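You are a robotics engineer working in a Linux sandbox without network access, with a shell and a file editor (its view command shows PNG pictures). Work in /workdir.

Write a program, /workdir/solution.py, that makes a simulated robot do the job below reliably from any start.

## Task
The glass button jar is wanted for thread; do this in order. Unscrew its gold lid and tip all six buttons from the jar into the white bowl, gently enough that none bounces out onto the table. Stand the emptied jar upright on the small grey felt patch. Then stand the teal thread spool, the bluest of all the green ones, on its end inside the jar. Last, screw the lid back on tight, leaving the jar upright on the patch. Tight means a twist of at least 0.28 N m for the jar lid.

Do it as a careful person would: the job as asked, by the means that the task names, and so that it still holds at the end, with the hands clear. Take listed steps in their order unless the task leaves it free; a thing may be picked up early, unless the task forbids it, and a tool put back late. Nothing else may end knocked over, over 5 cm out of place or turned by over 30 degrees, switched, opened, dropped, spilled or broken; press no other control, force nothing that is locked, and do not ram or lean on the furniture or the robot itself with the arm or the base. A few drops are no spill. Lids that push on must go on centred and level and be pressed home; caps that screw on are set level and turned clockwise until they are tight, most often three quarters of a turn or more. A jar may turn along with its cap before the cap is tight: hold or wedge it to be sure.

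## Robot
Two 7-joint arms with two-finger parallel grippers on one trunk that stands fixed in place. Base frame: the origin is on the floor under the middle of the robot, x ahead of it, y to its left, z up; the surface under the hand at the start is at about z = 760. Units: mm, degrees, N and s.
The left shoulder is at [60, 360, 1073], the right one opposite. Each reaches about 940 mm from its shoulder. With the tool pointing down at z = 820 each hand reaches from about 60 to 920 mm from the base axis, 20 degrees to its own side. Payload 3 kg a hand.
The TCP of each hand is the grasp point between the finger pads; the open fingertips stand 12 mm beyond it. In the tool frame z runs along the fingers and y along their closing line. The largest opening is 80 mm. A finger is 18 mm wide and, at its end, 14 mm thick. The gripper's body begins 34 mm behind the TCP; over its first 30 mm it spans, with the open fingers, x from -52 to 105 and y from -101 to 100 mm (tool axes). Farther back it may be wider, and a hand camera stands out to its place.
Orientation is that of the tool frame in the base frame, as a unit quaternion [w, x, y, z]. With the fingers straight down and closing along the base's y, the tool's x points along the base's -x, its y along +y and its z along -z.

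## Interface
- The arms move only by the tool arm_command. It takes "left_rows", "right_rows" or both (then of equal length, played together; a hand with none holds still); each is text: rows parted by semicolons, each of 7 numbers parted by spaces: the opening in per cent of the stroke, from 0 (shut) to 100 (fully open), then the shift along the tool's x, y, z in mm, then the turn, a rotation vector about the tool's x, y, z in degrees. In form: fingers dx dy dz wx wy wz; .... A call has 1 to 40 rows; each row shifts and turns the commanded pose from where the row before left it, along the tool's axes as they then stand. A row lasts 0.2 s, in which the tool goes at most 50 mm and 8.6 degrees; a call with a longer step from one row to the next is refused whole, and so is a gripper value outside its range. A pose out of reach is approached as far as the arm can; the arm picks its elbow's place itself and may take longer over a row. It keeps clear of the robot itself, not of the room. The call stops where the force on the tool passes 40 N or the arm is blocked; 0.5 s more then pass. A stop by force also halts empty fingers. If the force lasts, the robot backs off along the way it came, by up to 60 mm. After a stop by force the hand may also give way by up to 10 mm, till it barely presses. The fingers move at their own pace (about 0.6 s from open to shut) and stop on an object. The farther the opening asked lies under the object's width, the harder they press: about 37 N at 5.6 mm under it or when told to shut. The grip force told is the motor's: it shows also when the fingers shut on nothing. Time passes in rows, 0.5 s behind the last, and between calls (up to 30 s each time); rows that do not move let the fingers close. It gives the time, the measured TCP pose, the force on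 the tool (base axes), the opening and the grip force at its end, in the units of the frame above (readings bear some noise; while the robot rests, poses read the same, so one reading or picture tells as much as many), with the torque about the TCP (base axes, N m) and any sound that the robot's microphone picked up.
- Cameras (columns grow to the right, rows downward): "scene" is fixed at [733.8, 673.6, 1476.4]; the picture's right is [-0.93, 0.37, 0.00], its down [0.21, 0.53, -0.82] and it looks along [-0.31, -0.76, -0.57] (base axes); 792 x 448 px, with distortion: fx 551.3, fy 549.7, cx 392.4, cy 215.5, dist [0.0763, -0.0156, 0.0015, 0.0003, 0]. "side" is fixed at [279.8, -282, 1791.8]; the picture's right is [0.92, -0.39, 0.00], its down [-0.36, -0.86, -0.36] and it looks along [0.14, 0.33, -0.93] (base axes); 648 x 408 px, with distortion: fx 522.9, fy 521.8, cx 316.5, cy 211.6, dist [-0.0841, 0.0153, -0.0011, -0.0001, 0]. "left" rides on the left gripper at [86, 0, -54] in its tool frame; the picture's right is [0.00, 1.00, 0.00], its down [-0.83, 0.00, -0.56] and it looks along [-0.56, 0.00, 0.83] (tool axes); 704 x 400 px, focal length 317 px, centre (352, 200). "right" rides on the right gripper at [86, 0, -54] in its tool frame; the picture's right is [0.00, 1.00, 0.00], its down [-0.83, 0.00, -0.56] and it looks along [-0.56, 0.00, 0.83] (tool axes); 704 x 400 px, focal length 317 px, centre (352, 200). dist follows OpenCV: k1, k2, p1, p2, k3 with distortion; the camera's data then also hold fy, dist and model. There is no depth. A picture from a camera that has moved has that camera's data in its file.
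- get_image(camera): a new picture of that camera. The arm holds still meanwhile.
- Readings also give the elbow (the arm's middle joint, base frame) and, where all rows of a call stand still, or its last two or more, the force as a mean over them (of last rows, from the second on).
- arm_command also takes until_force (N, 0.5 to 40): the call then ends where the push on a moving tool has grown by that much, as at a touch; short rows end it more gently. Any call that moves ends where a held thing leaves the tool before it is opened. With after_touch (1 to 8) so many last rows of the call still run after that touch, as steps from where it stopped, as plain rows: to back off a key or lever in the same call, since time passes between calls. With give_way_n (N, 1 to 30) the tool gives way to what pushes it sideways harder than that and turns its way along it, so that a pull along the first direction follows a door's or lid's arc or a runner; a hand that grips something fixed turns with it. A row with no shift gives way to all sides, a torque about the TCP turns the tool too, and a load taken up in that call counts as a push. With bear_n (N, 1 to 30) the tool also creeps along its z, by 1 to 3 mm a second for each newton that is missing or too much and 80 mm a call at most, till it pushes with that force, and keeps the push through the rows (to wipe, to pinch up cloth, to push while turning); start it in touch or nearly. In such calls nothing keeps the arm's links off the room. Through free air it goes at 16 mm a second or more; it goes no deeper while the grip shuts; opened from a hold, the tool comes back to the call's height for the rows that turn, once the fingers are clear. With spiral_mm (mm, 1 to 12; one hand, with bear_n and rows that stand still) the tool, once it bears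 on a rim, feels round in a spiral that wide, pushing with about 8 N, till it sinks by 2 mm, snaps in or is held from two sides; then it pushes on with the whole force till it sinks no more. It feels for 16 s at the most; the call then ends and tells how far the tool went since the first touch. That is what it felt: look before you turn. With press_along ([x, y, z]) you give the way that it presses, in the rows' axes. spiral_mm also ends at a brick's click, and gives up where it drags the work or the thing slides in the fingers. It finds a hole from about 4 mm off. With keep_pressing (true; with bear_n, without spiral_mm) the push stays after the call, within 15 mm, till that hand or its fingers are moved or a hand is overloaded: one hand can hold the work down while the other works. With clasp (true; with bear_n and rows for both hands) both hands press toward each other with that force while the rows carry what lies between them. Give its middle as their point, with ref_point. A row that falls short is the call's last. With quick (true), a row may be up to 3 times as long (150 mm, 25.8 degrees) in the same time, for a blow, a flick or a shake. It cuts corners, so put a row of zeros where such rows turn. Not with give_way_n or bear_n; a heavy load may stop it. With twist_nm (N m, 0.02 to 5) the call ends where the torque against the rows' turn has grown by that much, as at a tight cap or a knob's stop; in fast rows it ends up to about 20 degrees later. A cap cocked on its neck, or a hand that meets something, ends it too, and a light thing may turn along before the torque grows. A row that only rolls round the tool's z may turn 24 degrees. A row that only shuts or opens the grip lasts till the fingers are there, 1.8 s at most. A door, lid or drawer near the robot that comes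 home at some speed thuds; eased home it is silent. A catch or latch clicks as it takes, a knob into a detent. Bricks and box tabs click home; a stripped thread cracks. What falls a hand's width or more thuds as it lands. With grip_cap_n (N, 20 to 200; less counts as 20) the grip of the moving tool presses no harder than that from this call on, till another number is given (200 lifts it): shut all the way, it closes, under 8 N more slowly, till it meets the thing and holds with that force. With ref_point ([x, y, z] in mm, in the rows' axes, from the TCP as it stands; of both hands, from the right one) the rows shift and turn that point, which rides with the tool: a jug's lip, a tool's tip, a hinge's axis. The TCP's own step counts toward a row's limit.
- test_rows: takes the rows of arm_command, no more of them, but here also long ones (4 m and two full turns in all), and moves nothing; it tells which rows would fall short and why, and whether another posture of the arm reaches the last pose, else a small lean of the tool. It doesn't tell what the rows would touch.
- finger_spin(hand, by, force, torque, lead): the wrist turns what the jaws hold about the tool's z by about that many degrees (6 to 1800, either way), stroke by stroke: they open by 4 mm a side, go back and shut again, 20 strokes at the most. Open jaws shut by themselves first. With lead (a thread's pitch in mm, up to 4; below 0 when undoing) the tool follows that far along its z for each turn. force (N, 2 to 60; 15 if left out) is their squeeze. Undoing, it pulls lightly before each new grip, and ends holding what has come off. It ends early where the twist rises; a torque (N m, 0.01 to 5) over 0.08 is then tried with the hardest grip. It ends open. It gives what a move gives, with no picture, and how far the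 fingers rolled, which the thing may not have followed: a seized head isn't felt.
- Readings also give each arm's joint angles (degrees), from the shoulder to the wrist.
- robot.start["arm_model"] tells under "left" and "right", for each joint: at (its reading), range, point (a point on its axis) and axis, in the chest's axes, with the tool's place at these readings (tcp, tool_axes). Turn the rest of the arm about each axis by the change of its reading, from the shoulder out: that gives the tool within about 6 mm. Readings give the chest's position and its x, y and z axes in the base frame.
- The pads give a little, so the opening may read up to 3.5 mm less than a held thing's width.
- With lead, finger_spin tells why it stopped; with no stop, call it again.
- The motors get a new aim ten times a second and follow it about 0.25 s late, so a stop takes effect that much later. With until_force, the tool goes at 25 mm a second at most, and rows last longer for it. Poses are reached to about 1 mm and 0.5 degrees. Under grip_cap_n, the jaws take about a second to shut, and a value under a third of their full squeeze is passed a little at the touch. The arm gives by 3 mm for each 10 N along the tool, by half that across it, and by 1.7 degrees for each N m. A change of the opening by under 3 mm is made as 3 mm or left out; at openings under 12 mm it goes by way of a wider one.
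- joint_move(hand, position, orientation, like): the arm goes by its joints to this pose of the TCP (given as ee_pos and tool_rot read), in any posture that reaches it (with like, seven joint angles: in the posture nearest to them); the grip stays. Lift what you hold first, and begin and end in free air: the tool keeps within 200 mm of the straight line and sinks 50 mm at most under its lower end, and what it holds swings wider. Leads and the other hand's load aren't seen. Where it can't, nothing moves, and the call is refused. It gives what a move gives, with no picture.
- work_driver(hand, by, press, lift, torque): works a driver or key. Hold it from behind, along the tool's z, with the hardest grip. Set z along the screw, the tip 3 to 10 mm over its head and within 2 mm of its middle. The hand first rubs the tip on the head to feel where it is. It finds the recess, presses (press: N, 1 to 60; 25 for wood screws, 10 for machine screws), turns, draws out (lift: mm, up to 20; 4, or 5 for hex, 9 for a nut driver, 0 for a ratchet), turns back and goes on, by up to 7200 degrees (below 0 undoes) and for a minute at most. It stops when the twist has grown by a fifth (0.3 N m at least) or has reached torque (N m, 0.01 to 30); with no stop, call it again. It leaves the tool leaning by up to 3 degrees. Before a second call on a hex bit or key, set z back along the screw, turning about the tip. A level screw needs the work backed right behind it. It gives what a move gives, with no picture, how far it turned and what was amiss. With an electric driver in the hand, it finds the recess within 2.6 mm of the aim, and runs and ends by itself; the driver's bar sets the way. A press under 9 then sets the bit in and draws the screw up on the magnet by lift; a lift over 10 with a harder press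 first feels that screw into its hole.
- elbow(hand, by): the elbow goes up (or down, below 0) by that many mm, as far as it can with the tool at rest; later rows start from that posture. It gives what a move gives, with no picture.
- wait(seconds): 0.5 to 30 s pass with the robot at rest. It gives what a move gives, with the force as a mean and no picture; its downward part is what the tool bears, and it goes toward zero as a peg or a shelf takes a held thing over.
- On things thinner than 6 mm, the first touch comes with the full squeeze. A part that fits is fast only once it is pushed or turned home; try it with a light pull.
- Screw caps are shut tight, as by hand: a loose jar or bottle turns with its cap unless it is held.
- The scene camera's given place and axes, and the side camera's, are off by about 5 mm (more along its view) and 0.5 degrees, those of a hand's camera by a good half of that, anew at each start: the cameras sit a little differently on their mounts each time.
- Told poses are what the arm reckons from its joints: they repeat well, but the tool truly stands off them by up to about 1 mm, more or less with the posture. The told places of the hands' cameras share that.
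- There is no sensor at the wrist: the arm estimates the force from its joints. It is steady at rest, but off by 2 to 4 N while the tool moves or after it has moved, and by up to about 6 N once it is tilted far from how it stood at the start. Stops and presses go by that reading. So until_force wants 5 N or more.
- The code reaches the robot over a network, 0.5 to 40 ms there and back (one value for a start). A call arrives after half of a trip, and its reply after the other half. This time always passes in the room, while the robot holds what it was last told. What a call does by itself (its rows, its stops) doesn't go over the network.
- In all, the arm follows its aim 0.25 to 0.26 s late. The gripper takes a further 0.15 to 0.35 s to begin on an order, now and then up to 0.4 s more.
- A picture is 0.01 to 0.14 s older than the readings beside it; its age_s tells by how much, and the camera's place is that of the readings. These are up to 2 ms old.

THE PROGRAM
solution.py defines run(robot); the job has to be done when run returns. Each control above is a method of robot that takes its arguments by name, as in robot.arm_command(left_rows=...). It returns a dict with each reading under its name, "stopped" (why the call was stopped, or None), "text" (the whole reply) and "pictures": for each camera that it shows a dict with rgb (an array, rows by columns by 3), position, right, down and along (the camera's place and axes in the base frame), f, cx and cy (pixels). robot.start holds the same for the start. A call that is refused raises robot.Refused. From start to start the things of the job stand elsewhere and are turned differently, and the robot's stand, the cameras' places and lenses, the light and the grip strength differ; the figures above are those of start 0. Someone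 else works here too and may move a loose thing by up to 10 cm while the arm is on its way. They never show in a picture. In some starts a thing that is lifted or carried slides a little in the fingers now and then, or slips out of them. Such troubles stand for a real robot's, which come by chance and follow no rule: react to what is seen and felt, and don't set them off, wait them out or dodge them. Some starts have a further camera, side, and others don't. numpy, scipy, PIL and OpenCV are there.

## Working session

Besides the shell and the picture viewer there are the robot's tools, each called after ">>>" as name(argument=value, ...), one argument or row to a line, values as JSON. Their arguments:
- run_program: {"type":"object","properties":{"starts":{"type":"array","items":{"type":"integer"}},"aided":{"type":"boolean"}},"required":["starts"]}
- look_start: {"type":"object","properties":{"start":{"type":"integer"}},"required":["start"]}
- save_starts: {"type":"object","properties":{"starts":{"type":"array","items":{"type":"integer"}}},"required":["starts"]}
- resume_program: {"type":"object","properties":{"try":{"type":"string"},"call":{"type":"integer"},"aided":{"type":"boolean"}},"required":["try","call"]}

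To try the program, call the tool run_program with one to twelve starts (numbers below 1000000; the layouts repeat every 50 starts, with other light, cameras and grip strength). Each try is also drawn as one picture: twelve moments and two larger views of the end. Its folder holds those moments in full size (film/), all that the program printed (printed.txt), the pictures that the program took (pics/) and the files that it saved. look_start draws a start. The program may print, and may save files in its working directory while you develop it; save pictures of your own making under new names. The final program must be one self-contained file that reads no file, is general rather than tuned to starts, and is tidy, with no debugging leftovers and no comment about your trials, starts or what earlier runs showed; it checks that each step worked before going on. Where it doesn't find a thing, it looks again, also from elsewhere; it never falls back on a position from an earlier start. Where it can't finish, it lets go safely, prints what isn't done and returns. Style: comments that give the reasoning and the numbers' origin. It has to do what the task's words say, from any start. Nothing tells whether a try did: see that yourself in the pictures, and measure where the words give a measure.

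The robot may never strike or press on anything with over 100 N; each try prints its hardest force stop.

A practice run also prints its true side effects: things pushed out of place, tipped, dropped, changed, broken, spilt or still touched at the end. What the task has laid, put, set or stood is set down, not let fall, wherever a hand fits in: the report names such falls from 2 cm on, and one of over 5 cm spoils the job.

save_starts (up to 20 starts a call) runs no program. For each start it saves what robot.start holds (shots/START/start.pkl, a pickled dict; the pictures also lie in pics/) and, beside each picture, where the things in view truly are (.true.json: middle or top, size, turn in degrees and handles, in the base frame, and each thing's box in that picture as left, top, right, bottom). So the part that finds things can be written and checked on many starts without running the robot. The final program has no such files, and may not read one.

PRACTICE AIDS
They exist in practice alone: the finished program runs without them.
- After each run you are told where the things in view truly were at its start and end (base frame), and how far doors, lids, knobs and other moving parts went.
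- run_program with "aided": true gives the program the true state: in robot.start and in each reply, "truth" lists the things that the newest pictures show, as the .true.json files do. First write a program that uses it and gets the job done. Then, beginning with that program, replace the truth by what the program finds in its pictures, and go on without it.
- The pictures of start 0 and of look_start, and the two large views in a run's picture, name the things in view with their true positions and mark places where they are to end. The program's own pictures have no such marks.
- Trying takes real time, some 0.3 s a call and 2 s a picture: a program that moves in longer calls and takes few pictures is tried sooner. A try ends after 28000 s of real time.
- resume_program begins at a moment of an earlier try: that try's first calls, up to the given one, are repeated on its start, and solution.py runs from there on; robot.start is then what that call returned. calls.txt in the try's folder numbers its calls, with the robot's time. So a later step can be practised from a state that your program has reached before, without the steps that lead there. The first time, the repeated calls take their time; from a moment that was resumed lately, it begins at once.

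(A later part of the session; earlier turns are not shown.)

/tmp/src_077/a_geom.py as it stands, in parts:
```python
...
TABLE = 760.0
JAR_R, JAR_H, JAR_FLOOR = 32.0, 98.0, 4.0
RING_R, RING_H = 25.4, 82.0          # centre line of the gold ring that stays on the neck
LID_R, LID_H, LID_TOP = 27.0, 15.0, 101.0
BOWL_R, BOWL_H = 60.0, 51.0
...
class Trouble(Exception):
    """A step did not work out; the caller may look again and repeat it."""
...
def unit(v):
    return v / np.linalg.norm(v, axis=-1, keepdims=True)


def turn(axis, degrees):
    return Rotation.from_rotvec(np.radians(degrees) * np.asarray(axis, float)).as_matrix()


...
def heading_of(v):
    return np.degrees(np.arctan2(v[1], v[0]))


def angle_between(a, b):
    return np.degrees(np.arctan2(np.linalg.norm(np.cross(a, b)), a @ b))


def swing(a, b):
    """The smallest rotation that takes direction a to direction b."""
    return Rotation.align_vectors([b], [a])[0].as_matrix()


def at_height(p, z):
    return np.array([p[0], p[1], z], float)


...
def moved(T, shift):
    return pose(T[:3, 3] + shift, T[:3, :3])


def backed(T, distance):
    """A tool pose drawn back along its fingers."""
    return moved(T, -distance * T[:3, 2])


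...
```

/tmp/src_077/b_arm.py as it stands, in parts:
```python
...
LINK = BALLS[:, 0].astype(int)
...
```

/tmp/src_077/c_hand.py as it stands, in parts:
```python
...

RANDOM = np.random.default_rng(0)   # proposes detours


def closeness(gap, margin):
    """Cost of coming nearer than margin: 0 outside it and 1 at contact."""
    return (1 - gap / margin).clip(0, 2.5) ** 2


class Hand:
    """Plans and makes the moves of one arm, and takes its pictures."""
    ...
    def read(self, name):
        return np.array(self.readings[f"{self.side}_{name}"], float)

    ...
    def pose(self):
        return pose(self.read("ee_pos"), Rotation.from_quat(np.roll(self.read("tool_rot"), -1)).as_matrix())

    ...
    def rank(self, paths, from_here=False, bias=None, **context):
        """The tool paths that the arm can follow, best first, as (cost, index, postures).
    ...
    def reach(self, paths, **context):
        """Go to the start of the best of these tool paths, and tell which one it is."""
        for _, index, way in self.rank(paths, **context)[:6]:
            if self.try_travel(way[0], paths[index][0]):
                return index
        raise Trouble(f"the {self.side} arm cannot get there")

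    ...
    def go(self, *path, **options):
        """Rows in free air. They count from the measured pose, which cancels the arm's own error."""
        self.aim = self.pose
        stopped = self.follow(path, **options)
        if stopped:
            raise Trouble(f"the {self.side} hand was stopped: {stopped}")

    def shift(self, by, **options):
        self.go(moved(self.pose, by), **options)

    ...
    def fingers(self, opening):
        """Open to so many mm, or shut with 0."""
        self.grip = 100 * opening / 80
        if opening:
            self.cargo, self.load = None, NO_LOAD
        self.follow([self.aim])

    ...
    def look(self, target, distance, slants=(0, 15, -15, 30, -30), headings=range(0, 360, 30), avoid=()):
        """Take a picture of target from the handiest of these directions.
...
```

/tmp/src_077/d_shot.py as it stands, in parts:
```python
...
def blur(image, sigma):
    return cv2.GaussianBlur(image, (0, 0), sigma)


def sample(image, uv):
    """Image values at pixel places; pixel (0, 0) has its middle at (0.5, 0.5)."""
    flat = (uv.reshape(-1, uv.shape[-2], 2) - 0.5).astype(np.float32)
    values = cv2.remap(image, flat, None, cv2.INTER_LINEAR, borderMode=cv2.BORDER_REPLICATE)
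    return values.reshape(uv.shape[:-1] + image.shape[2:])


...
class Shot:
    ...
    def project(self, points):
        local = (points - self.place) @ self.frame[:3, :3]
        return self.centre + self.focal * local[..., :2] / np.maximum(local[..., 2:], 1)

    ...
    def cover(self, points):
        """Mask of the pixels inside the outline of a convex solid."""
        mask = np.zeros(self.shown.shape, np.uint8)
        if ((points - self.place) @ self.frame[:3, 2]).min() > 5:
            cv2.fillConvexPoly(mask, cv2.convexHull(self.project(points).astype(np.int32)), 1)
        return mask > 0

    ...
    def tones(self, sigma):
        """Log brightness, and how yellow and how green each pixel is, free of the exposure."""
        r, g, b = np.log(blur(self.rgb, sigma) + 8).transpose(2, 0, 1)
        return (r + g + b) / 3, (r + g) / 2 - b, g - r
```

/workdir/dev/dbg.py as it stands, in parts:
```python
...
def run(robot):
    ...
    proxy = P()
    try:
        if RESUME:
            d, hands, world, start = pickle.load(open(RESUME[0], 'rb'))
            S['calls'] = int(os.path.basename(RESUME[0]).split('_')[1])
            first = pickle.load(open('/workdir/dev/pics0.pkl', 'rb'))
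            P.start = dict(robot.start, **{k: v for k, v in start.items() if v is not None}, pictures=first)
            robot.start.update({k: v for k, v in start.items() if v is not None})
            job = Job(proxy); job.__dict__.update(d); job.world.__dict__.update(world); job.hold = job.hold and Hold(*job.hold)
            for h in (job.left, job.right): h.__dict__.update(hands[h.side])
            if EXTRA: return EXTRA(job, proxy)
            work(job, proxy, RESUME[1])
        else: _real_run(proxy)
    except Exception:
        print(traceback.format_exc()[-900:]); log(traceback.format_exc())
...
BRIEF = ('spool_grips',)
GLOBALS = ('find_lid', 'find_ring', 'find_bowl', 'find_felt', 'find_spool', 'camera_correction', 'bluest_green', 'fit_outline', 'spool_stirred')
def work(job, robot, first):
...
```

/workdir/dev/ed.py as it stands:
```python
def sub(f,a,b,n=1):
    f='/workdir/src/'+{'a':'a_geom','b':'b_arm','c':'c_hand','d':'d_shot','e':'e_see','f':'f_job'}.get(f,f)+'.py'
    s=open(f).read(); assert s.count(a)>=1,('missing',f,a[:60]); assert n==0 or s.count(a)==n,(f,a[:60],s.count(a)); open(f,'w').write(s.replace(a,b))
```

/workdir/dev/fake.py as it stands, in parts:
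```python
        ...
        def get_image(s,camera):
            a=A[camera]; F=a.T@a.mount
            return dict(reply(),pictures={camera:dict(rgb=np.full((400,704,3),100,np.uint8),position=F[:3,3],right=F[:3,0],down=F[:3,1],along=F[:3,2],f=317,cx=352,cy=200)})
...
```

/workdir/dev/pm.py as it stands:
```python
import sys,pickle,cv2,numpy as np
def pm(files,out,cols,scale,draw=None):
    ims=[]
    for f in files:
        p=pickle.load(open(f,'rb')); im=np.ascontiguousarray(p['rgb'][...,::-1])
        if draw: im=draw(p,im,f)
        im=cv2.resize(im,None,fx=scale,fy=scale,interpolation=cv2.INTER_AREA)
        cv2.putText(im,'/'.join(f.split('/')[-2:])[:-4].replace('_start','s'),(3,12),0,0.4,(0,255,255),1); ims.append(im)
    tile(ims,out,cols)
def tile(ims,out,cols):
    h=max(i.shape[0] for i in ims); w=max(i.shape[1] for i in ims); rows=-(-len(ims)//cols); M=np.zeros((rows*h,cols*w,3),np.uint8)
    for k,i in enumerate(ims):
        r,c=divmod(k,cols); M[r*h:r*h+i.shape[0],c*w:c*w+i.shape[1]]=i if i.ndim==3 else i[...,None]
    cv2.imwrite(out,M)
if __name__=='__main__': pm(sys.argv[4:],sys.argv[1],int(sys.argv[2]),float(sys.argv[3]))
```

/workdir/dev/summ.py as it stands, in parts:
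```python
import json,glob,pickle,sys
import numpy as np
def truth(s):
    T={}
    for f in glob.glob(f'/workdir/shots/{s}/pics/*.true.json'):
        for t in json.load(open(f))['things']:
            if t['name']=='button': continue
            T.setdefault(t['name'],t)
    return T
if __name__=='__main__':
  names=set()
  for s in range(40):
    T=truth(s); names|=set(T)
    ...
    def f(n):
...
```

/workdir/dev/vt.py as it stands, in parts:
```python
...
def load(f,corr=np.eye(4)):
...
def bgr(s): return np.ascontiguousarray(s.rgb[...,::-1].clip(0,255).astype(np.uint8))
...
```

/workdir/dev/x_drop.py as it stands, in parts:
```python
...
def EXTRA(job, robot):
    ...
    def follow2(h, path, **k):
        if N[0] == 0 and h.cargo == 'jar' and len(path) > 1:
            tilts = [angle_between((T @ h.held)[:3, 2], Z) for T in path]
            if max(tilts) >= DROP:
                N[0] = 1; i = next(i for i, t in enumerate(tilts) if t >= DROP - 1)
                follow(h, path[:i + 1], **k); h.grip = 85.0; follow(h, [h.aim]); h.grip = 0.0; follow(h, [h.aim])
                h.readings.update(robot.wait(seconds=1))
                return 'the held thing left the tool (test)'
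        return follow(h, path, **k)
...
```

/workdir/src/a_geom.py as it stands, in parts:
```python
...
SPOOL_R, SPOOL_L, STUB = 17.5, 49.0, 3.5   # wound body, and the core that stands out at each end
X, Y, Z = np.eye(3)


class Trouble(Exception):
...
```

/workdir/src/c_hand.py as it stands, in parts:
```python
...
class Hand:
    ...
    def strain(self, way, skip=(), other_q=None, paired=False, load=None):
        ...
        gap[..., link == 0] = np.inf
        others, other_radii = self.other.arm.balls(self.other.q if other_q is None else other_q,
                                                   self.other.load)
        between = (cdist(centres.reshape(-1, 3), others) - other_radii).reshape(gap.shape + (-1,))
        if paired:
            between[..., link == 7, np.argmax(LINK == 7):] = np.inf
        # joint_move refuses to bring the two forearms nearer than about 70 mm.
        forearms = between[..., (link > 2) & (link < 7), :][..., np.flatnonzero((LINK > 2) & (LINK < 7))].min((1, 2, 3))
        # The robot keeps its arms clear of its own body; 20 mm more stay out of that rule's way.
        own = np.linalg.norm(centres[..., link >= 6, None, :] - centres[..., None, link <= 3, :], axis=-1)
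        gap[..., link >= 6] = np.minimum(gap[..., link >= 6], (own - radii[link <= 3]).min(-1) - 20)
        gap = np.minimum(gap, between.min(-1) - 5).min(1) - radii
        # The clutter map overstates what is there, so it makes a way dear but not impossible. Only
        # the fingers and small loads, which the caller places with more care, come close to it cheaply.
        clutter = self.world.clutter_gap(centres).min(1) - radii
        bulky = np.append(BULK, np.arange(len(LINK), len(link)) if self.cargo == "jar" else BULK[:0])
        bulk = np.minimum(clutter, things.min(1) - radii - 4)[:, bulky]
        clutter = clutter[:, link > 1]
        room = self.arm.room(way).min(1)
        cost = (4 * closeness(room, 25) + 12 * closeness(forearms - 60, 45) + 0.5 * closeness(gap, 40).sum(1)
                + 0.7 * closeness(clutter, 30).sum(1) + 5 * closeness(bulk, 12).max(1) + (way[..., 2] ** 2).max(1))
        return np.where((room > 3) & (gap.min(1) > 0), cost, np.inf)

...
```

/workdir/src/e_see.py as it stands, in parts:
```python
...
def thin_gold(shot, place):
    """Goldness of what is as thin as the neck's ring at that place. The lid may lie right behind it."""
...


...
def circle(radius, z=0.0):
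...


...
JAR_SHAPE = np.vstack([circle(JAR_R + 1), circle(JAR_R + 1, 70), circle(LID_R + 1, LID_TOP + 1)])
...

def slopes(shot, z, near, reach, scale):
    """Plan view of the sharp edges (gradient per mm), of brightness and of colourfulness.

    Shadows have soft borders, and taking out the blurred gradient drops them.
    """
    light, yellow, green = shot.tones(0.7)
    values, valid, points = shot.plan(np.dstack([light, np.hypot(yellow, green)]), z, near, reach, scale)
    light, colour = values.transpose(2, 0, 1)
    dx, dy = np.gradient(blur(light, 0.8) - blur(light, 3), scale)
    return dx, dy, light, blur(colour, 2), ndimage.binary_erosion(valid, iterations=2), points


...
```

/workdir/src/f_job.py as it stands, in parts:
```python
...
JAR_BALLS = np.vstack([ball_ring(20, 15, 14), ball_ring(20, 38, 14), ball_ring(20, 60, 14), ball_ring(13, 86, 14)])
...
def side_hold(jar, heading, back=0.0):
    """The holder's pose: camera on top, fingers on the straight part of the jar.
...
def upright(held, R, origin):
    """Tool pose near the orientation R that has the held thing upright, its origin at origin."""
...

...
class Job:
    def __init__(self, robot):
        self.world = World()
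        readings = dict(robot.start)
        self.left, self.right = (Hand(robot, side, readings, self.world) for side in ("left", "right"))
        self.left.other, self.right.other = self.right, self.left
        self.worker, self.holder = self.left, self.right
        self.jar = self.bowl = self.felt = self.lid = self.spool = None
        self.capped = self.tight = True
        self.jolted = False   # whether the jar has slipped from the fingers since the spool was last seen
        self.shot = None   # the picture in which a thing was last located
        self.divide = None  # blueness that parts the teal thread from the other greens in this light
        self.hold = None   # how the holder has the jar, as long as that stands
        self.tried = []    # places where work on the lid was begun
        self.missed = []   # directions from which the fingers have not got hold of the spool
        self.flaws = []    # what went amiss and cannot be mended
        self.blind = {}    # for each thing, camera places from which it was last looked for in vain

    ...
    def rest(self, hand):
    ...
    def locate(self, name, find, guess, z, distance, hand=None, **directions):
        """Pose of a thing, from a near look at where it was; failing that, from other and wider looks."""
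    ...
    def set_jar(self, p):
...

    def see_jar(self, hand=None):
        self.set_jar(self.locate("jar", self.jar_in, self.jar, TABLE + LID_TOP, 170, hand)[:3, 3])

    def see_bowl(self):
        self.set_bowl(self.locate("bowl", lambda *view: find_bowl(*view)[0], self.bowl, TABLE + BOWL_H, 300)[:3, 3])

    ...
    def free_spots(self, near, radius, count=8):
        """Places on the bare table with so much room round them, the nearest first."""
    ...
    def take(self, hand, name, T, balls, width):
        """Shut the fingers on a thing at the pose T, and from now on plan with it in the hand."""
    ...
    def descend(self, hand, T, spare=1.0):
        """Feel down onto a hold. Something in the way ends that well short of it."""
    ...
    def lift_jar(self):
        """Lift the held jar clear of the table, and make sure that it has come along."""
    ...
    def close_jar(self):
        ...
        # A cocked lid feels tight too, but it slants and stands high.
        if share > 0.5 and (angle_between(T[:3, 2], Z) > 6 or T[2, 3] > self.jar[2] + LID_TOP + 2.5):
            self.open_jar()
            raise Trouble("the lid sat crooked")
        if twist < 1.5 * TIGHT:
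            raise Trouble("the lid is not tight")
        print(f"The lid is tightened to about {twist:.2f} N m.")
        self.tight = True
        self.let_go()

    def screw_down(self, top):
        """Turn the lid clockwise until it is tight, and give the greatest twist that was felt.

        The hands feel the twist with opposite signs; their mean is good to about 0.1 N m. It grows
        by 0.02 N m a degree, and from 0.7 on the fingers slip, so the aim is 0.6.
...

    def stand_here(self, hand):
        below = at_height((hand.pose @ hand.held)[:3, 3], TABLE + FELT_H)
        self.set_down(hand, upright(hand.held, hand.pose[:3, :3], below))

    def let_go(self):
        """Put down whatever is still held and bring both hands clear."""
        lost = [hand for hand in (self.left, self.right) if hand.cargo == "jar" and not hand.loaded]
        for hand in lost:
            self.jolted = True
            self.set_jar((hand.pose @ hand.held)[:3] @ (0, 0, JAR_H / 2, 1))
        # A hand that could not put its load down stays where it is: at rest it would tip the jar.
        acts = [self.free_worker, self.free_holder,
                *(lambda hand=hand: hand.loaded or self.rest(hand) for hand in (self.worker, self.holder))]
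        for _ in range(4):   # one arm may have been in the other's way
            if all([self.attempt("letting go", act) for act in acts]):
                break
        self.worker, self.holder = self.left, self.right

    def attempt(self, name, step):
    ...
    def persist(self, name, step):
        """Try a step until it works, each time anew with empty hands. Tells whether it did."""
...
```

```bash
cd /workdir && cat dev/fake.py | head -60; python3 - <<'P'
exec(open('dev/ed.py').read())
sub('c','''        # The robot keeps its arms clear of its own body; 20 mm more stay out of that rule's way.
''','''        # It also strays from the planned line by up to 20 mm, and the other shoulder is just in reach.
        shoulder = (between[..., np.flatnonzero(LINK <= 3)].min((1, 3)) - radii).min(1)
        # The robot keeps its arms clear of its own body; 20 mm more stay out of that rule's way.
''')
sub('c','''        cost = (4 * closeness(room, 25) + 12 * closeness(forearms - 60, 45) + 0.5 * closeness(gap, 40).sum(1)
                + 0.7 * closeness(clutter, 30).sum(1) + 5 * closeness(bulk, 12).max(1) + (way[..., 2] ** 2).max(1))
''','''        cost = (4 * closeness(room, 25) + (way[..., 2] ** 2).max(1) + 0.5 * closeness(gap, 40).sum(1)
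                + 12 * closeness(forearms - 60, 45) + 12 * closeness(shoulder, 45)
                + 0.7 * closeness(clutter, 30).sum(1) + 5 * closeness(bulk, 12).max(1))
''')
P
./mk
```

```text
"""Offline stand-in: kinematics only, finders answer from the truth. usage: fake.py layouts... (log in /tmp/fake/N/log.txt)"""
import os
os.environ['OMP_NUM_THREADS']=os.environ['OPENBLAS_NUM_THREADS']='1'
import sys,glob,pickle,time,io,contextlib
sys.path.insert(0,'/workdir/dev')
from summ import truth
def one(n):
    G={'__name__':'x'}; exec('\n'.join(open(f).read() for f in sorted(glob.glob('/workdir/src/*.py'))),G); globals().update({k:v for k,v in G.items() if k[:2]!='__'})
    start=pickle.load(open(f'/workdir/shots/{n%40}/start.pkl','rb')); T=truth(n%40); c=lambda k:np.array(T[k]['centre'],float)
    sp=c('thread spool'); d=np.rint((sp[:2]-(758,89))/5).astype(int)
    O=dict(jar=pose(at_height(c('button jar'),760)),bowl=pose(at_height(c('damping bowl'),760)),felt=pose(at_height(c('felt patch'),763),turn(Z,T['felt patch']['yaw']+90)),spool=pose(at_height(sp,777.5),swing(Z,toward(-59))))
    if n>=40:
        rng=np.random.default_rng(n)
        for _ in range(100):
            k=('jar','bowl','felt')[n//40%3]; p=O[k][:3,3]+rng.uniform(40,100)*toward(rng.uniform(0,360)); r=dict(jar=35,bowl=62,felt=62)
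            if all(apart(p,O[j][:3,3])>r[k]+r[j] for j in r if j!=k) and sp[0]-758+240+r[k]*.7<p[0]<sp[0]-200: O[k][:3,3]=p; break
    O['lid']=O['jar']@pose(101*Z); St=dict(turn=0.0,on=True,rolled=0,t=0.0,tilt=0,injar=False)
    h,bare=pickle.load(open('/workdir/dev/clutter5.pk','rb')); h=ndimage.shift(h,d,order=0,mode='nearest'); bare=ndimage.shift(bare,d,order=0,mode='nearest')
    G['clutter_map']=lambda pairs:(h,bare)
    class H: pass
    A={}
    for s in('left','right'):
        a=A[s]=H(); a.arm=Arm(start,s); a.q=np.radians(start[s+'_joint angles']); a.T=a.arm.tcp(a.q); a.open=80; a.hold=None
        a.mount=np.linalg.inv(a.T)@told_pose(start['pictures'][s])
    W=dict(jar=62.4,lid=53,spool=34.6)
    jarheld=lambda a:any(x.hold=='jar' for x in A.values() if x is not a)
    def reply(stopped=None,text=''):
        r=dict(stopped=stopped,text=text,t=St['t'])
        for s,a in A.items():
            r.update({s+'_ee_pos':a.T[:3,3].round(1).tolist(),s+'_tool_rot':np.roll(Rotation.from_matrix(a.T[:3,:3]).as_quat(),1).tolist(),s+'_opening':a.open,s+'_joint angles':np.degrees(a.q).tolist(),s+'_force':[0,0,0],s+'_moment':[0,0,(1 if a.hold=='lid' else -1)*np.clip((-St['turn']+25)/25,0,1)*(St['on'] and any(x.hold=='lid' for x in A.values()) and St.get('off',False))]})
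        return r
    def setpose(a,Tn):
        if a.hold=='lid' and St['on'] and jarheld(a): St['turn']=max(0,St['turn']+(heading_of(Tn[:3,1])-heading_of(a.T[:3,1])+180)%360-180)
        a.T=Tn
        if a.hold:
            k='jar' if a.hold=='lid' and St['on'] and not jarheld(a) else a.hold
            if not(k=='lid' and St['on']): O[k]=Tn@a.rel[k]
            St['tilt']=max(St['tilt'],angle_between(O['jar'][:3,2],Z))
        if St['on']: O['lid']=O['jar']@pose((101+min(3,St['turn']/90))*Z)
        if St['injar']: O['spool']=O['jar']@pose(32*Z)
    def base(p): l=np.linalg.inv(O['felt'])@np.append(p,1); return 763 if (abs(l[:2])<(51,36)).all() else 760
    def touch(a,Tn):
        up=Tn[2,3]>a.T[2,3]
        if a.hold=='lid' and St['on'] and jarheld(a):
            if up and St['turn']>290: St['on']=False; St['off']=True; return False
            return up
        if not a.hold: return a.open<1 and min((PAD_CORNERS@Tn[:3,:3].T+Tn[:3,3])[:,2])<795
        k='jar' if a.hold=='lid' and St['on'] else a.hold
        p=(Tn@a.rel[k])[:3,3]
        if up: return False
        if k=='lid' and apart(p,O['jar'][:3,3])<10 and p[2]<O['jar'][2,3]+104: St['on']=True; St['turn']=274; return True
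        return p[2]-dict(jar=0,lid=15,spool=17.5)[k]<base(p)
    class R:
        class Refused(Exception): pass
        def __init__(s): s.start=dict(start,**reply())
        def joint_move(s,hand,position,orientation,like):
            a=A[hand]; St['t']+=1+np.degrees(abs(np.radians(like)-a.q).max())/40; a.q=np.radians(like); setpose(a,pose(position,Rotation.from_quat(np.roll(orientation,-1)).as_matrix())); return reply()
        def path(s,k):
            side='left' if 'left_rows' in k else 'right'; a=A[side]; Tn=a.T; P=[]
            rows=np.array([r.split() for r in k[side+'_rows'].split(';')],float); assert len(rows)<=40
2332 solution.py
```

```bash
cd /workdir && sed -n 60,140p dev/fake.py | cut -c1-200 | tail -32; (timeout 560 python3 dev/fake.py 11 1 10 30 > /tmp/fake_a.txt 2>&1; cat /tmp/fake_a.txt | cut -c1-250)
```

```text
            a=A[camera]; F=a.T@a.mount
            return dict(reply(),pictures={camera:dict(rgb=np.full((400,704,3),100,np.uint8),position=F[:3,3],right=F[:3,0],down=F[:3,1],along=F[:3,2],f=317,cx=352,cy=200)})
    def seen(shot,k,near,reach,z=0):
        p=(O[k]@(0,0,z,1))[:3]; uv=shot.project(p)
        return O[k].copy() if (0<uv).all() and (uv<(704,400)).all() and abs(p-near)[:2].max()<reach+40 else None
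    def fit(views,shape,T,*a,**k):
        if shape is G['SPOOL_SHAPE']: Tn=O['spool'].copy(); return (Tn if Tn[:3,2]@T[:3,2]>0 else Tn@pose(0*Z,turn(X,180))),1.
        if shape is G['LID_SHAPE'] or shape is G['CAPPED_SHAPE']: return O['lid'].copy(),1.
        return O['jar']@pose((82-shape[0,2])*Z),1.
    def obstacles(shot,spool):
        ax,ac=toward(-59),toward(31); u,v=np.meshgrid(np.arange(-24,25,1.5),np.arange(-17,18,1.5)); B=u.reshape(-1,1)*ax+v.reshape(-1,1)*ac+at_height(sp,777.5)
        return np.vstack([B-34.5*ac,B-69*ac,B-62*ax-20*ac])
    G.update(table_tint=lambda p:np.ones(3,np.float32),goldness=lambda s:None,tealness=lambda s,d:None,open_side_up=lambda *a:False,fit_outline=fit,obstacles_round=obstacles,
      find_lid=lambda shot,z,near,reach,*a,**k:seen(shot,'lid',near,reach) if abs(O['lid'][2,3]-z)<20 else None,
      find_held_ring=lambda *a:O['jar'].copy(),
      find_ring=lambda shot,b,near,reach,*a:seen(shot,'jar',near,reach,82),
      find_bowl=lambda shot,near,reach,least=0:(lambda t:(t,.6*(t is not None)))(seen(shot,"bowl",near,reach,51) if not least else O["bowl"].copy()),
      find_felt=lambda shot,near,reach,*a:(lambda t:(t,.8*(t is not None)))(seen(shot,'felt',near,reach)),
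      find_spool=lambda shot,near,reach,divide:seen(shot,'spool',near,reach),
      bluest_green=lambda shot,near,reach:(O['spool'][:3,3].copy(),.7*(seen(shot,'spool',near,reach) is not None),.4),
      spool_lean=lambda shot,jar:(5 if n%2 and not St.setdefault("rock",[]) and not St["rock"].append(1) else 0) if apart(O["spool"][:3,3],O["jar"][:3,3])<20 else None,
      buttons_in=lambda *a:0,dark_spots=lambda s,p,r:np.tile(p,(99,1)))
    exec(open('/workdir/dev/dbg.py').read().replace("pickle.dump(p,","(p,").replace("open(name, 'wb')","0"),G)
    os.makedirs(f'/tmp/fake/{n}',exist_ok=True); os.chdir(f'/tmp/fake/{n}'); out=io.StringIO(); t0=time.process_time()
    with contextlib.redirect_stdout(out): G['run'](R())
    l=(np.linalg.inv(O['felt'])@O['jar'][:,3])[:2]
    L=[x for x in out.getvalue().strip().split('\n') if not x.startswith('The lid is')]
    return f"{n}: t {St['t']:.0f} cpu {time.process_time()-t0:.0f} calls {G['DBG']['calls']} felt {l.round()} tilt {St['tilt']:.0f} fall {St.get('fall',0):.0f} turn {St['turn']:.0f} | "+' / '.join(dic
if __name__=='__main__':
    from multiprocessing import Pool
    with Pool(2,maxtasksperchild=1) as p:
        for r in p.imap(one,[int(x) for x in sys.argv[1:]]): print(r,flush=True)
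11: t 552 cpu 7 calls 360 felt [0. 0.] tilt 170 fall 56 turn 9 | Done.
1: t 532 cpu 7 calls 358 felt [-0.  0.] tilt 170 fall 56 turn 10 | Done.
10: t 460 cpu 6 calls 315 felt [-0.  0.] tilt 170 fall 56 turn 9 | Done.
30: t 480 cpu 7 calls 331 felt [0. 0.] tilt 170 fall 57 turn 9 | While standing the spool in the jar: the left arm fell short / Done.
```

```bash
cd /workdir && timeout 570 python3 dev/fake.py $(seq 0 119) > /tmp/fake_b.txt 2>&1; wc -l /tmp/fake_b.txt; grep -v "| Done.$" /tmp/fake_b.txt | cut -c1-260
```

```text
120 /tmp/fake_b.txt
30: t 480 cpu 8 calls 331 felt [0. 0.] tilt 170 fall 57 turn 9 | While standing the spool in the jar: the left arm fell short / Done.
70: t 482 cpu 7 calls 331 felt [-0.  0.] tilt 170 fall 57 turn 9 | While standing the spool in the jar: the left arm fell short / Done.
```

```bash
cd /workdir && grep -n -B8 "fell short" /tmp/fake/30/log.txt | cut -c1-200 | head -30; cp solution.py dev/solution_088.py; cat dev/vt.py | head -30
```

```text
372- 188  277.8       left.rank [96] -> [80]  
373- 188  277.8       left.rank [96] -> [88]  
374- 191  282.9       left.try_travel [ 0.7  0.6  0.   2.   1.8 -0.1  1.5] T[559.2  35.5 828.7] z[ 43 -25 -87] -> True  
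375- 191  282.9       set_down left T[559.2  35.5 783.7] z[ 43 -25 -87]
376- 193  290.5         STOP arm_command touch F [0, 0, 0] [0, 0, 0]
377- 193  290.5         left.feel T[559.2  35.5 768.7] z[ 43 -25 -87] -> True T[559.2  35.5 784.2] z[ 43 -25 -87] 
378- 194  291.2         left.fingers 60.00 -> None opening 60.0 
379- 195  292.3       TEXT out of reach
380: 195  292.3       !! put_aside the left arm fell short
381: 195  292.3     !! insert_spool the left arm fell short
382: 195  292.3   !! spool_to_jar the left arm fell short
import sys,glob,pickle,re,os
sys.path.insert(0,'/workdir/dev')
exec(''.join(open(f).read() for f in sorted(glob.glob('/workdir/src/[a-e]_*.py'))))
from pm import tile
np.set_printoptions(precision=2,suppress=True,linewidth=170)
_g={}
def load(f,corr=np.eye(4)):
    p=pickle.load(open(f,'rb')); d=os.path.dirname(f); side=f[:-4].split('_')[-1]
    if 'gains' in p: g=p['gains']; corr=p['corr']
    else:
        if (d,side) not in _g: _g[d,side]=table_tint(pickle.load(open(glob.glob(f'{d}/*survey_{side}.pkl')[0],'rb')))
        g=_g[d,side]
    s=Shot(p,corr,g); s.hide_gripper(p['tcp'],p.get('opening',80),p.get('margin',4)); s.p=p; s.f=f
    s.name='/'.join(f.split('/')[-2:])[:-4].replace('_start','s')
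    s.T={}
    for t in p['truth'] or []:
        if t['name']=='thread spool' and t['size'][0]!=35 or t['name']=='felt patch' and t['size'][:2]!=[73,103]: continue
        s.T[t['name']]=dict(t,c=np.array(t['centre'],float))
    return s
def files(pat,runs='01[67]*'): return sorted(glob.glob(f'/workdir/runs/{runs}/{pat}.pkl'))
def bgr(s): return np.ascontiguousarray(s.rgb[...,::-1].clip(0,255).astype(np.uint8))
def lab(im,t): cv2.putText(im,t,(3,12),0,0.4,(0,255,255),1); return im
```

```bash
cd /workdir; echo "90 look" > dev/drop.txt; ./mk d runs/079_start209/state_118_pour.st pour dev/x_drop.py
```

```text
2495 solution.py
```

>>> resume_program(
  try="079_start209",
  call=118,
  aided=true,
)

```text
start 209: the program ran to its end; ended at 230 s after 36 calls; force stops 0; side effects: none; picture: runs/088_start209/film.png
truly, at the start (base frame, mm): button jar middle [297.0, 55.0, 809.0], turned -135.0 degrees; damping bowl middle [406.0, -236.0, 786.0], turned 43.0 degrees; button middle [287.0, 45.0, 766.0], turned -135.0 degrees; button middle [310.0, 51.0, 766.0], turned -95.0 degrees; button middle [301.0, 42.0, 769.0], turned -15.0 degrees; button middle [307.0, 65.0, 769.0], turned 25.0 degrees; button middle [284.0, 58.0, 769.0], turned 65.0 degrees; felt patch middle [377.0, 398.0, 761.0], turned -38.0 degrees; thread spool middle [758.0, 89.0, 778.0], turned 31.0 degrees; snap press lever middle [762.0, -260.0, 1070.0], turned to -0.0 degrees (shut 0.0, open 32.0); handwheel middle [705.0, 531.0, 975.0], turned to -0.0 degrees (shut 0.0, open 360.0); lint roller middle [619.0, 346.0, 785.0], turned 1.0 degrees; press ram middle [822.0, -260.0, 922.0], slid to -0.0 (shut 0.0, open 39.0); stitch length dial middle [644.0, 601.0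, 978.0], turned to -20.0 degrees (shut -60.0, open 60.0); moss green thread spool middle [568.0, 228.0, 775.0], turned 34.0 degrees; bobbin winder shaft middle [695.0, 590.0, 1039.0], turned to 0.0 degrees (shut 0.0, open 360.0)
truly, at the end (base frame, mm): button jar middle [360.0, -92.0, 809.0], turned -154.0 degrees; damping bowl middle [406.0, -236.0, 786.0], turned 42.0 degrees; button middle [365.0, -103.0, 766.0], turned 96.0 degrees; button middle [376.0, -84.0, 766.0], turned -119.0 degrees; button middle [352.0, -77.0, 766.0], turned 67.0 degrees; button middle [356.0, -76.0, 769.0], turned -13.0 degrees; button middle [376.0, -85.0, 769.0], turned 5.0 degrees; button middle [359.0, -106.0, 769.0], turned 169.0 degrees; felt patch middle [377.0, 398.0, 761.0], turned -38.0 degrees; thread spool middle [758.0, 89.0, 778.0], turned 31.0 degrees; tailors chalk middle [552.0, -319.0, 763.0], turned -70.0 degrees; snap fastener middle [691.0, -193.0, 766.0], turned -90.0 degrees; snap fastener middle [698.0, -151.0, 766.0], turned -90.0 degrees; tape dispenser middle [670.0, -330.0, 787.0], turned -8.0 degrees; snap press lever middle [762.0, -260.0, 1070.0], turned to -0.0 degrees (shut 0.0, open 32.0); leaf green thread spool middle [640.0, 19.0, 777.0], turned 33.0 degrees
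truly, parts that move: snap press lever turns from 0 (shut) to 32 (open) degrees: -0 at the start, -0 to -0 on the way, -0 at the end; handwheel turns from 0 (shut) to 360 (open) degrees: -0 at the start, -0 to -0 on the way, -0 at the end; press ram slides from 0 (shut) to 39 (open) mm: -0 at the start, -0 to -0 on the way, -0 at the end; stitch length dial turns from -60 (shut) to 60 (open) degrees: -20 at the start, -20 to -20 on the way, -20 at the end; bobbin winder shaft turns from 0 (shut) to 360 (open) degrees: 0 at the start, 0 to 0 on the way, 0 at the end; bobbin winder lever slides from 0 (shut) to 20 (open) mm: 0 at the start, 0 to 0 on the way, 0 at the end; stitch pattern dial turns from -60 (shut) to 60 (open) degrees: -60 at the start, -60 to -60 on the way, -60 at the end
While pour: the right hand was stopped: the held thing left the tool (test)
   button jar [360.0, -92.0, 809.0] 0
   damping bowl [406.0, -236.0, 786.0] 0
   button jar [360.0, -92.0, 809.0] 0
   damping bowl [406.0, -236.0, 786.0] 0
```

```bash
cd /workdir && sed -i 's/h.grip = 85.0/h.grip = 100.0/' dev/x_drop.py; echo "150 look" > dev/drop.txt; ./mk d runs/079_start209/state_118_pour.st pour dev/x_drop.py
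```

```text
2495 solution.py
```

>>> resume_program(
  try="079_start209",
  call=118,
  aided=true,
)

```text
start 209: the program ran to its end; ended at 233 s after 35 calls; force stops 0; side effects: button jar tipped; picture: runs/089_start209/film.png
truly, at the start (base frame, mm): button jar middle [297.0, 55.0, 809.0], turned -135.0 degrees; damping bowl middle [406.0, -236.0, 786.0], turned 43.0 degrees; button middle [287.0, 45.0, 766.0], turned -135.0 degrees; button middle [310.0, 51.0, 766.0], turned -95.0 degrees; button middle [301.0, 42.0, 769.0], turned -15.0 degrees; button middle [307.0, 65.0, 769.0], turned 25.0 degrees; button middle [284.0, 58.0, 769.0], turned 65.0 degrees; felt patch middle [377.0, 398.0, 761.0], turned -38.0 degrees; thread spool middle [758.0, 89.0, 778.0], turned 31.0 degrees; snap press lever middle [762.0, -260.0, 1070.0], turned to -0.0 degrees (shut 0.0, open 32.0); handwheel middle [705.0, 531.0, 975.0], turned to -0.0 degrees (shut 0.0, open 360.0); lint roller middle [619.0, 346.0, 785.0], turned 1.0 degrees; press ram middle [822.0, -260.0, 922.0], slid to -0.0 (shut 0.0, open 39.0); stitch length dial middle [644.0, 601.0, 978.0], turned to -20.0 degrees (shut -60.0, open 60.0); moss green thread spool middle [568.0, 228.0, 775.0], turned 34.0 degrees; bobbin winder shaft middle [695.0, 590.0, 1039.0], turned to 0.0 degrees (shut 0.0, open 360.0)
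truly, at the end (base frame, mm): button jar middle [405.0, -233.0, 814.0], turned -137.0 degrees; damping bowl middle [406.0, -236.0, 786.0], turned 43.0 degrees; button middle [397.0, -243.0, 769.0], turned 150.0 degrees; button middle [415.0, -260.0, 782.0], turned 152.0 degrees; button middle [410.0, -270.0, 777.0], turned 171.0 degrees; button middle [405.0, -256.0, 780.0], turned 123.0 degrees; button middle [416.0, -224.0, 769.0], turned 24.0 degrees; button middle [423.0, -245.0, 769.0], turned -10.0 degrees; felt patch middle [377.0, 398.0, 761.0], turned -38.0 degrees; thread spool middle [758.0, 89.0, 778.0], turned 31.0 degrees; tailors chalk middle [552.0, -319.0, 763.0], turned -70.0 degrees; tape dispenser middle [670.0, -330.0, 787.0], turned -8.0 degrees; sticky tape roll middle [692.0, -333.0, 805.0], turned -8.0 degrees; snap press lever middle [762.0, -260.0, 1070.0], turned to -0.0 degrees (shut 0.0, open 32.0); snap fastener middle [691.0, -193.0, 766.0], turned -90.0 degrees; snap fastener middle [698.0, -151.0, 766.0], turned -90.0 degrees
truly, parts that move: snap press lever turns from 0 (shut) to 32 (open) degrees: -0 at the start, -0 to -0 on the way, -0 at the end; handwheel turns from 0 (shut) to 360 (open) degrees: -0 at the start, -0 to -0 on the way, -0 at the end; press ram slides from 0 (shut) to 39 (open) mm: -0 at the start, -0 to -0 on the way, -0 at the end; stitch length dial turns from -60 (shut) to 60 (open) degrees: -20 at the start, -20 to -20 on the way, -20 at the end; bobbin winder shaft turns from 0 (shut) to 360 (open) degrees: 0 at the start, 0 to 0 on the way, 0 at the end; bobbin winder lever slides from 0 (shut) to 20 (open) mm: 0 at the start, 0 to 0 on the way, 0 at the end; stitch pattern dial turns from -60 (shut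) to 60 (open) degrees: -60 at the start, -60 to -60 on the way, -60 at the end
While pour: the right hand was stopped: the held thing left the tool (test)
   button jar [405.0, -233.0, 814.0] 124
   damping bowl [406.0, -236.0, 786.0] 0
   button jar [405.0, -233.0, 814.0] 124
   damping bowl [406.0, -236.0, 786.0] 0
```

```bash
cd /workdir && ls runs/089_start209/*.pkl | tail -5; cat > /tmp/v.py <<'P'
exec(open('dev/vt.py').read())
import sys
ims=[]
for run in sys.argv[1:]:
  for f in sorted(glob.glob(f'runs/{run}/*_x_*.pkl'))[-4:]:
    s=load(f); c=s.T['button jar']['c']; u,v=s.project(c).astype(int)
    g=(thin_gold(s,c)*255).clip(0,255).astype(np.uint8)
    for im in (bgr(s),np.dstack([g]*3)):
        im=np.pad(im,((110,110),(110,110),(0,0)))[v:v+220,u:u+220]; ims.append(cv2.resize(im,None,fx=1.4,fy=1.4))
n=len(ims)
rows=[np.hstack(ims[k+o:k+8:2]) for k in range(0,n,8) for o in (0,1)]
cv2.imwrite('/tmp/v.png',np.vstack(rows))
P
python3 /tmp/v.py 089_start209
```

```text
runs/089_start209/130_see_jar_in_hand_right.pkl
runs/089_start209/145_x_left.pkl
runs/089_start209/147_x_left.pkl
runs/089_start209/150_x_left.pkl
runs/089_start209/153_x_left.pkl
```

View /tmp/v.png

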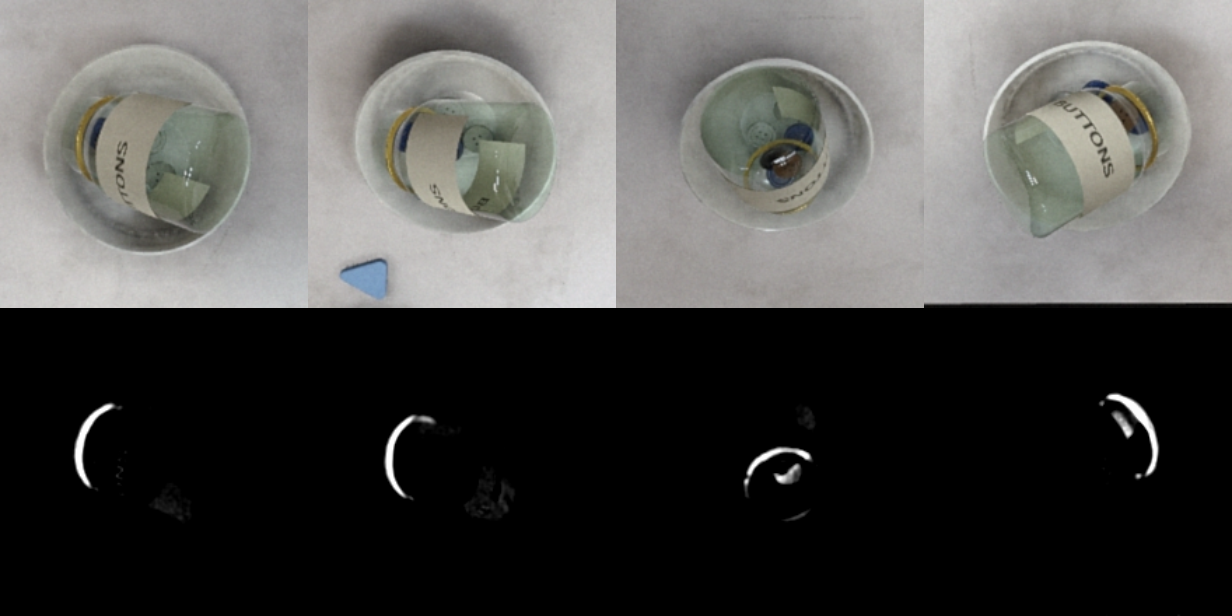

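```bash
cd /workdir && python3 - <<'P'
exec(open('dev/ed.py').read())
sub('c','''RANDOM = np.random.default_rng(0)   # proposes detours


''','')
sub('a','''X, Y, Z = np.eye(3)
''','''X, Y, Z = np.eye(3)
RANDOM = np.random.default_rng(0)   # for the searches that go by trial
''')
sub('e','''def slopes(shot, z, near, reach, scale):''','''def find_fallen(shots, near, reach):
    """Pose of the open jar in any attitude, or None, from pictures taken from several sides.

    Rings are tried at random, and then ever closer round the best ones. The label hides up to
    half of the true one in each picture, and it tells on which side of the ring the jar lies.
    """
    golds = [thin_gold(shot, near) * shot.shown for shot in shots]
    middles = at_height(near, TABLE) + RANDOM.uniform((-reach, -reach, RING_R), (reach, reach, JAR_H), (30000, 3))
    normals = unit(RANDOM.normal(size=middles.shape))
    x, y, _ = circle(RING_R)[::3].T[..., None]
    for spread in (8, 6, 4, 3, 2, 1.5, 1, 1):   # pixels, which are about a millimetre here
        across = unit(np.cross(normals, X))[:, None]
        rings = middles[:, None] + x * across + y * np.cross(normals[:, None], across)
        match = np.mean([sample(blur(gold, spread), shot.project(rings)) for shot, gold in zip(shots, golds)], (0, 2))
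        best = np.argsort(-match)[:300]
        middle, normal = middles[best[0]], normals[best[0]]
        jitter = spread * RANDOM.normal(size=(2, 15000, 3))
        middles = middles[best].repeat(50, 0) + jitter[0] / 2
        normals = unit(normals[best].repeat(50, 0) + jitter[1] / RING_R)

    def label_share(jar):
        body = JAR_SHAPE @ jar[:3, :3].T + jar[:3, 3]
        cream = [(abs(shot.tones(1.5)[1] - 0.23) < 0.12)[shot.cover(body)].mean() for shot in shots]
        return np.mean(cream) * (body[:, 2].min() > TABLE - 12)

    jar = max((pose(middle - RING_H * axis, swing(Z, axis)) for axis in (normal, -normal)), key=label_share)
    return jar if match.max() > 0.2 and label_share(jar) > 0.1 else None


def slopes(shot, z, near, reach, scale):''')
P
head -5 src/c_hand.py
cat > dev/b_fallen.py <<'P'
exec(open('dev/vt.py').read())
import time
src=open('src/e_see.py').read(); i=src.index('def find_fallen'); src=src[i:src.index('def slopes')]
exec(src.replace("    return jar if","    print('match %.2f'%match.max(), [round(label_share(pose(middle - RING_H * a, swing(Z, a))),2) for a in (normal,-normal)],end=' ')\n    return jar if"))
for run in sys.argv[1:]:
    fs=sorted(glob.glob(f'runs/{run}/*_x_*.pkl'))[-4:] or sorted(glob.glob(f'runs/{run}/*_see_fallen*.pkl'))[:4]
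    shots=[load(f) for f in fs]; t=shots[0].T['button jar']; print(run,t['centre'],t['tilt'],t.get('yaw'))
    for off in ((0,0,0),(90,60,0),(-60,-100,0),(330,0,0)):
        t0=time.time(); T=find_fallen(shots,t['c']+off,160)
        print(None if T is None else ((T[:3]@(0,0,49,1)-t['c']).round(1),round(angle_between(T[:3,2],Z),1),round(heading_of(T[:3,2]),1)),'%.1fs'%(time.time()-t0))
P
python3 dev/b_fallen.py 089_start209 088_start209 086_start209
```

```text
# ---------------------------------------------------------------- one hand

def closeness(gap, margin):
    """Cost of coming nearer than margin: 0 outside it and 1 at contact."""
    return (1 - gap / margin).clip(0, 2.5) ** 2
089_start209 [405.0, -233.0, 814.0] 124 -137.0
match 0.38 [np.float64(0.0), np.float64(0.26)] (array([ 1.4, -1.6, -2. ]), np.float64(122.1), np.float64(-77.3)) 0.6s
match 0.38 [np.float64(0.26), np.float64(0.0)] (array([ 1. , -1.6, -1.5]), np.float64(122.8), np.float64(-76.7)) 0.5s
match 0.38 [np.float64(0.0), np.float64(0.26)] (array([ 1.1, -1.7, -2.7]), np.float64(122.0), np.float64(-76.7)) 0.5s
match 0.08 [np.float64(nan), np.float64(nan)] None 0.5s
088_start209 [360.0, -92.0, 809.0] 0 -154.0
match 0.71 [np.float64(0.16), np.float64(0.24)] (array([ 1.9, -1.2, -0.9]), np.float64(2.2), np.float64(-146.3)) 0.5s
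match 0.69 [np.float64(0.16), np.float64(0.25)] (array([ 1.5, -1. , -0.9]), np.float64(2.3), np.float64(-123.4)) 0.5s
match 0.69 [np.float64(0.25), np.float64(0.16)] (array([ 1.5, -1.4, -0.9]), np.float64(1.4), np.float64(-136.3)) 0.5s
match 0.12 [np.float64(nan), np.float64(nan)] None 0.5s
086_start209 [296.0, -120.0, 809.0] 0 -125.0
match 0.58 [np.float64(0.22), np.float64(0.18)] (array([ 0.4, -2.2, -0.7]), np.float64(1.5), np.float64(126.9)) 0.5s
match 0.60 [np.float64(0.22), np.float64(0.18)] (array([ 0. , -1.8, -0.9]), np.float64(0.4), np.float64(132.6)) 0.5s
match 0.51 [np.float64(0.18), np.float64(0.23)] (array([-0.1, -1.5, -1. ]), np.float64(0.3), np.float64(-83.7)) 0.5s
match 0.21 [np.float64(0.0), np.float64(nan)] None 0.6s<string>:23: RuntimeWarning: Mean of empty slice.
numpy/_core/_methods.py:144: RuntimeWarning: invalid value encountered in scalar divide
  ret = ret.dtype.type(ret / rcount)
```

```bash
cd /workdir && python3 - <<'P'
exec(open('dev/ed.py').read())
sub('e','''        cream = [(abs(shot.tones(1.5)[1] - 0.23) < 0.12)[shot.cover(body)].mean() for shot in shots]
        return np.mean(cream) * (body[:, 2].min() > TABLE - 12)
''','''        cream = np.concatenate([abs(shot.tones(1.5)[1][shot.cover(body)] - 0.23) < 0.12 for shot in shots])
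        return cream.sum() / (cream.size + 1) * (-12 < body[:, 2].min() - TABLE < BOWL_H)   # it has to rest on something
''')
sub('e','return jar if match.max() > 0.2 and label_share(jar) > 0.1 else None','return jar if match.max() > 0.23 and label_share(jar) > 0.1 else None')
sub('f','''        self.jolted = False   # whether the jar has slipped from the fingers since the spool was last seen
''','''        self.jolted = False   # whether the jar has slipped from the fingers since the spool was last seen
        self.astray = False   # whether it has slipped or gone missing, and not been seen standing since
''')
sub('f','''    def see_jar(self, hand=None):
        self.set_jar(self.locate("jar", self.jar_in, self.jar, TABLE + LID_TOP, 170, hand)[:3, 3])
''','''    def see_jar(self, hand=None):
        self.astray = True
        self.set_jar(self.locate("jar", self.jar_in, self.jar, TABLE + LID_TOP, 170, hand)[:3, 3])
        self.astray = False
''')
sub('f','''    def stand_here(self, hand):''','''    def see_fallen_jar(self):
        """Pose of the open jar however it lies, looked for first where it was lost."""
        for place in [self.jar, *((x, y) for x in (330, 600) for y in (50, 330, -230))]:
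            target, shots = at_height(place, TABLE + JAR_R), []
            self.world.things["jar"] = (at_height(place, TABLE), JAR_H, JAR_H)
            for _ in range(4):
                shots.append(self.worker.look(target, 290, (25, -25), avoid=[shot.place for shot in shots]))
            jar = find_fallen(shots, target, 160)
            if jar is not None:
                self.set_jar(jar[:3] @ (0, 0, JAR_H / 2, 1))
                return jar
        raise Trouble("the jar was not found")

    def right_jar(self):
        """If the jar has fallen over, take it from above, with the holder's usual grip, and turn it upright."""
        jar = self.see_fallen_jar()
        self.rest(self.worker)
        middle, heading, tilt = jar[:3] @ (0, 0, JAR_H / 2, 1), heading_of(jar[:3, 2]), angle_between(jar[:3, 2], Z)
        if tilt < 10:
            self.astray = False
            return

        def grip(tilt, lift, spin=0):
            return pose(middle + lift * Z, turn(Z, heading + spin) @ turn(Y, tilt)) @ side_hold(-JAR_H / 2 * Z, 0)

        # It may lie in the bowl, so its mouth comes up before it swings round.
        raised = min(tilt, 70)
        paths = [[backed(grip(tilt, 0), 70), grip(tilt, 0), grip(tilt, 45), grip(raised, 80), grip(raised, 80, spin),
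                  grip(0, 80, spin)] for spin in range(-160, 161, 40)]
        skip = ("jar", "bowl")
        holder = min(self.right, self.left, key=lambda hand: (hand.rank(paths, skip=skip) + [(np.inf,)])[0][0])
        self.holder, self.worker, self.hold = holder, holder.other, None
        holder.fingers(80)
        holder.reach([[moved(path[0], 70 * Z), *path] for path in paths], skip=skip)
        path = next(filter(holder.can_follow, (paths[i] for _, i, _ in holder.rank(paths, True, skip=skip))), None)
        if path is None:
            raise Trouble("no room to turn the jar upright")
        holder.go(path[0], backed(path[1], 45), step=15)
        self.descend(holder, path[1], 5)
        self.take(holder, "jar", jar, JAR_BALLS, 2 * JAR_R)
        holder.go(path[2], step=3)   # slowly, as buttons may still run out into the bowl
        holder.go(*path[3:], step=10, twist=4)

    def stand_here(self, hand):''')
sub('f','''            self.jolted = True
            self.set_jar(''','''            self.jolted = self.astray = True
            self.set_jar(''')
sub('f','''            self.let_go()
            if self.left.cargo or self.right.cargo:
''','''            self.let_go()
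            if self.astray and not (self.capped or self.left.cargo or self.right.cargo):
                self.attempt("standing the jar up again", self.right_jar)
                self.let_go()
            if self.left.cargo or self.right.cargo:
''')
P
cat > dev/x_drop.py <<'P'
ARGS=open('/workdir/dev/drop.txt').read().split(); DROP=int(ARGS[0]); MODE=ARGS[1]
def EXTRA(job, robot):
    # let the jar go once at a given tilt, as a slip would; or lay it down toward a heading
    follow, N = Hand.follow, [0]
    def follow2(h, path, **k):
        if N[0] == 0 and h.cargo == 'jar' and len(path) > 1:
            tilts = [angle_between((T @ h.held)[:3, 2], Z) for T in path]
            if max(tilts) >= DROP:
                N[0] = 1; i = next(i for i, t in enumerate(tilts) if t >= DROP - 1)
                follow(h, path[:i + 1], **k); h.grip = 100.0; follow(h, [h.aim]); h.grip = 0.0; follow(h, [h.aim])
                h.readings.update(robot.wait(seconds=1))
                return 'the held thing left the tool (test)'
        return follow(h, path, **k)
    Hand.follow = follow2
    if len(ARGS) > 2:
        N[0] = 1; h = job.holder; job.rest(job.worker); job.lift_jar()
        p = job.free_spots(job.bowl, 75)[0]; G = side_hold(-JAR_H / 2 * Z, 0)
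        P = [[pose(p + z * Z, turn(Z, int(ARGS[2]) + a) @ turn(Y, 90)) @ pose(-JAR_H / 2 * Z) @ pose(0 * Z, turn(Z, -heading_of(np.linalg.inv(h.held)[:3, 2]))) @ np.linalg.inv(h.held) for z in (140, 60, 36)] for a in (0,)]
        h.go(moved(h.pose, 110 * Z)); h.go(P[0][0], step=15, twist=5); h.go(*P[0][1:], step=8); h.fingers(80); h.shift(80 * Z)
        job.set_jar(p); job.astray = True; job.let_go(); job.attempt('right', job.right_jar); job.let_go()
    def show():
        for t in robot.get_image(camera='scene').get('truth') or []:
            if t['name'] in ('button jar', 'damping bowl'): print('  ', t['name'], t['centre'], t['tilt'])
    if MODE == 'look': show()
    else:
        job.persist('pour', job.pour); job.persist('check', job.check_empty); show(); print(job.flaws)
P
sed -i "s/job.__dict__.update(d); job.world/job.__dict__.update(d); job.world/" dev/dbg.py; sed -i "s/'spool_stirred')/'spool_stirred', 'find_fallen')/" dev/dbg.py
echo "150 full" > dev/drop.txt; ./mk d runs/079_start209/state_118_pour.st pour dev/x_drop.py
```

```text
2573 solution.py
```

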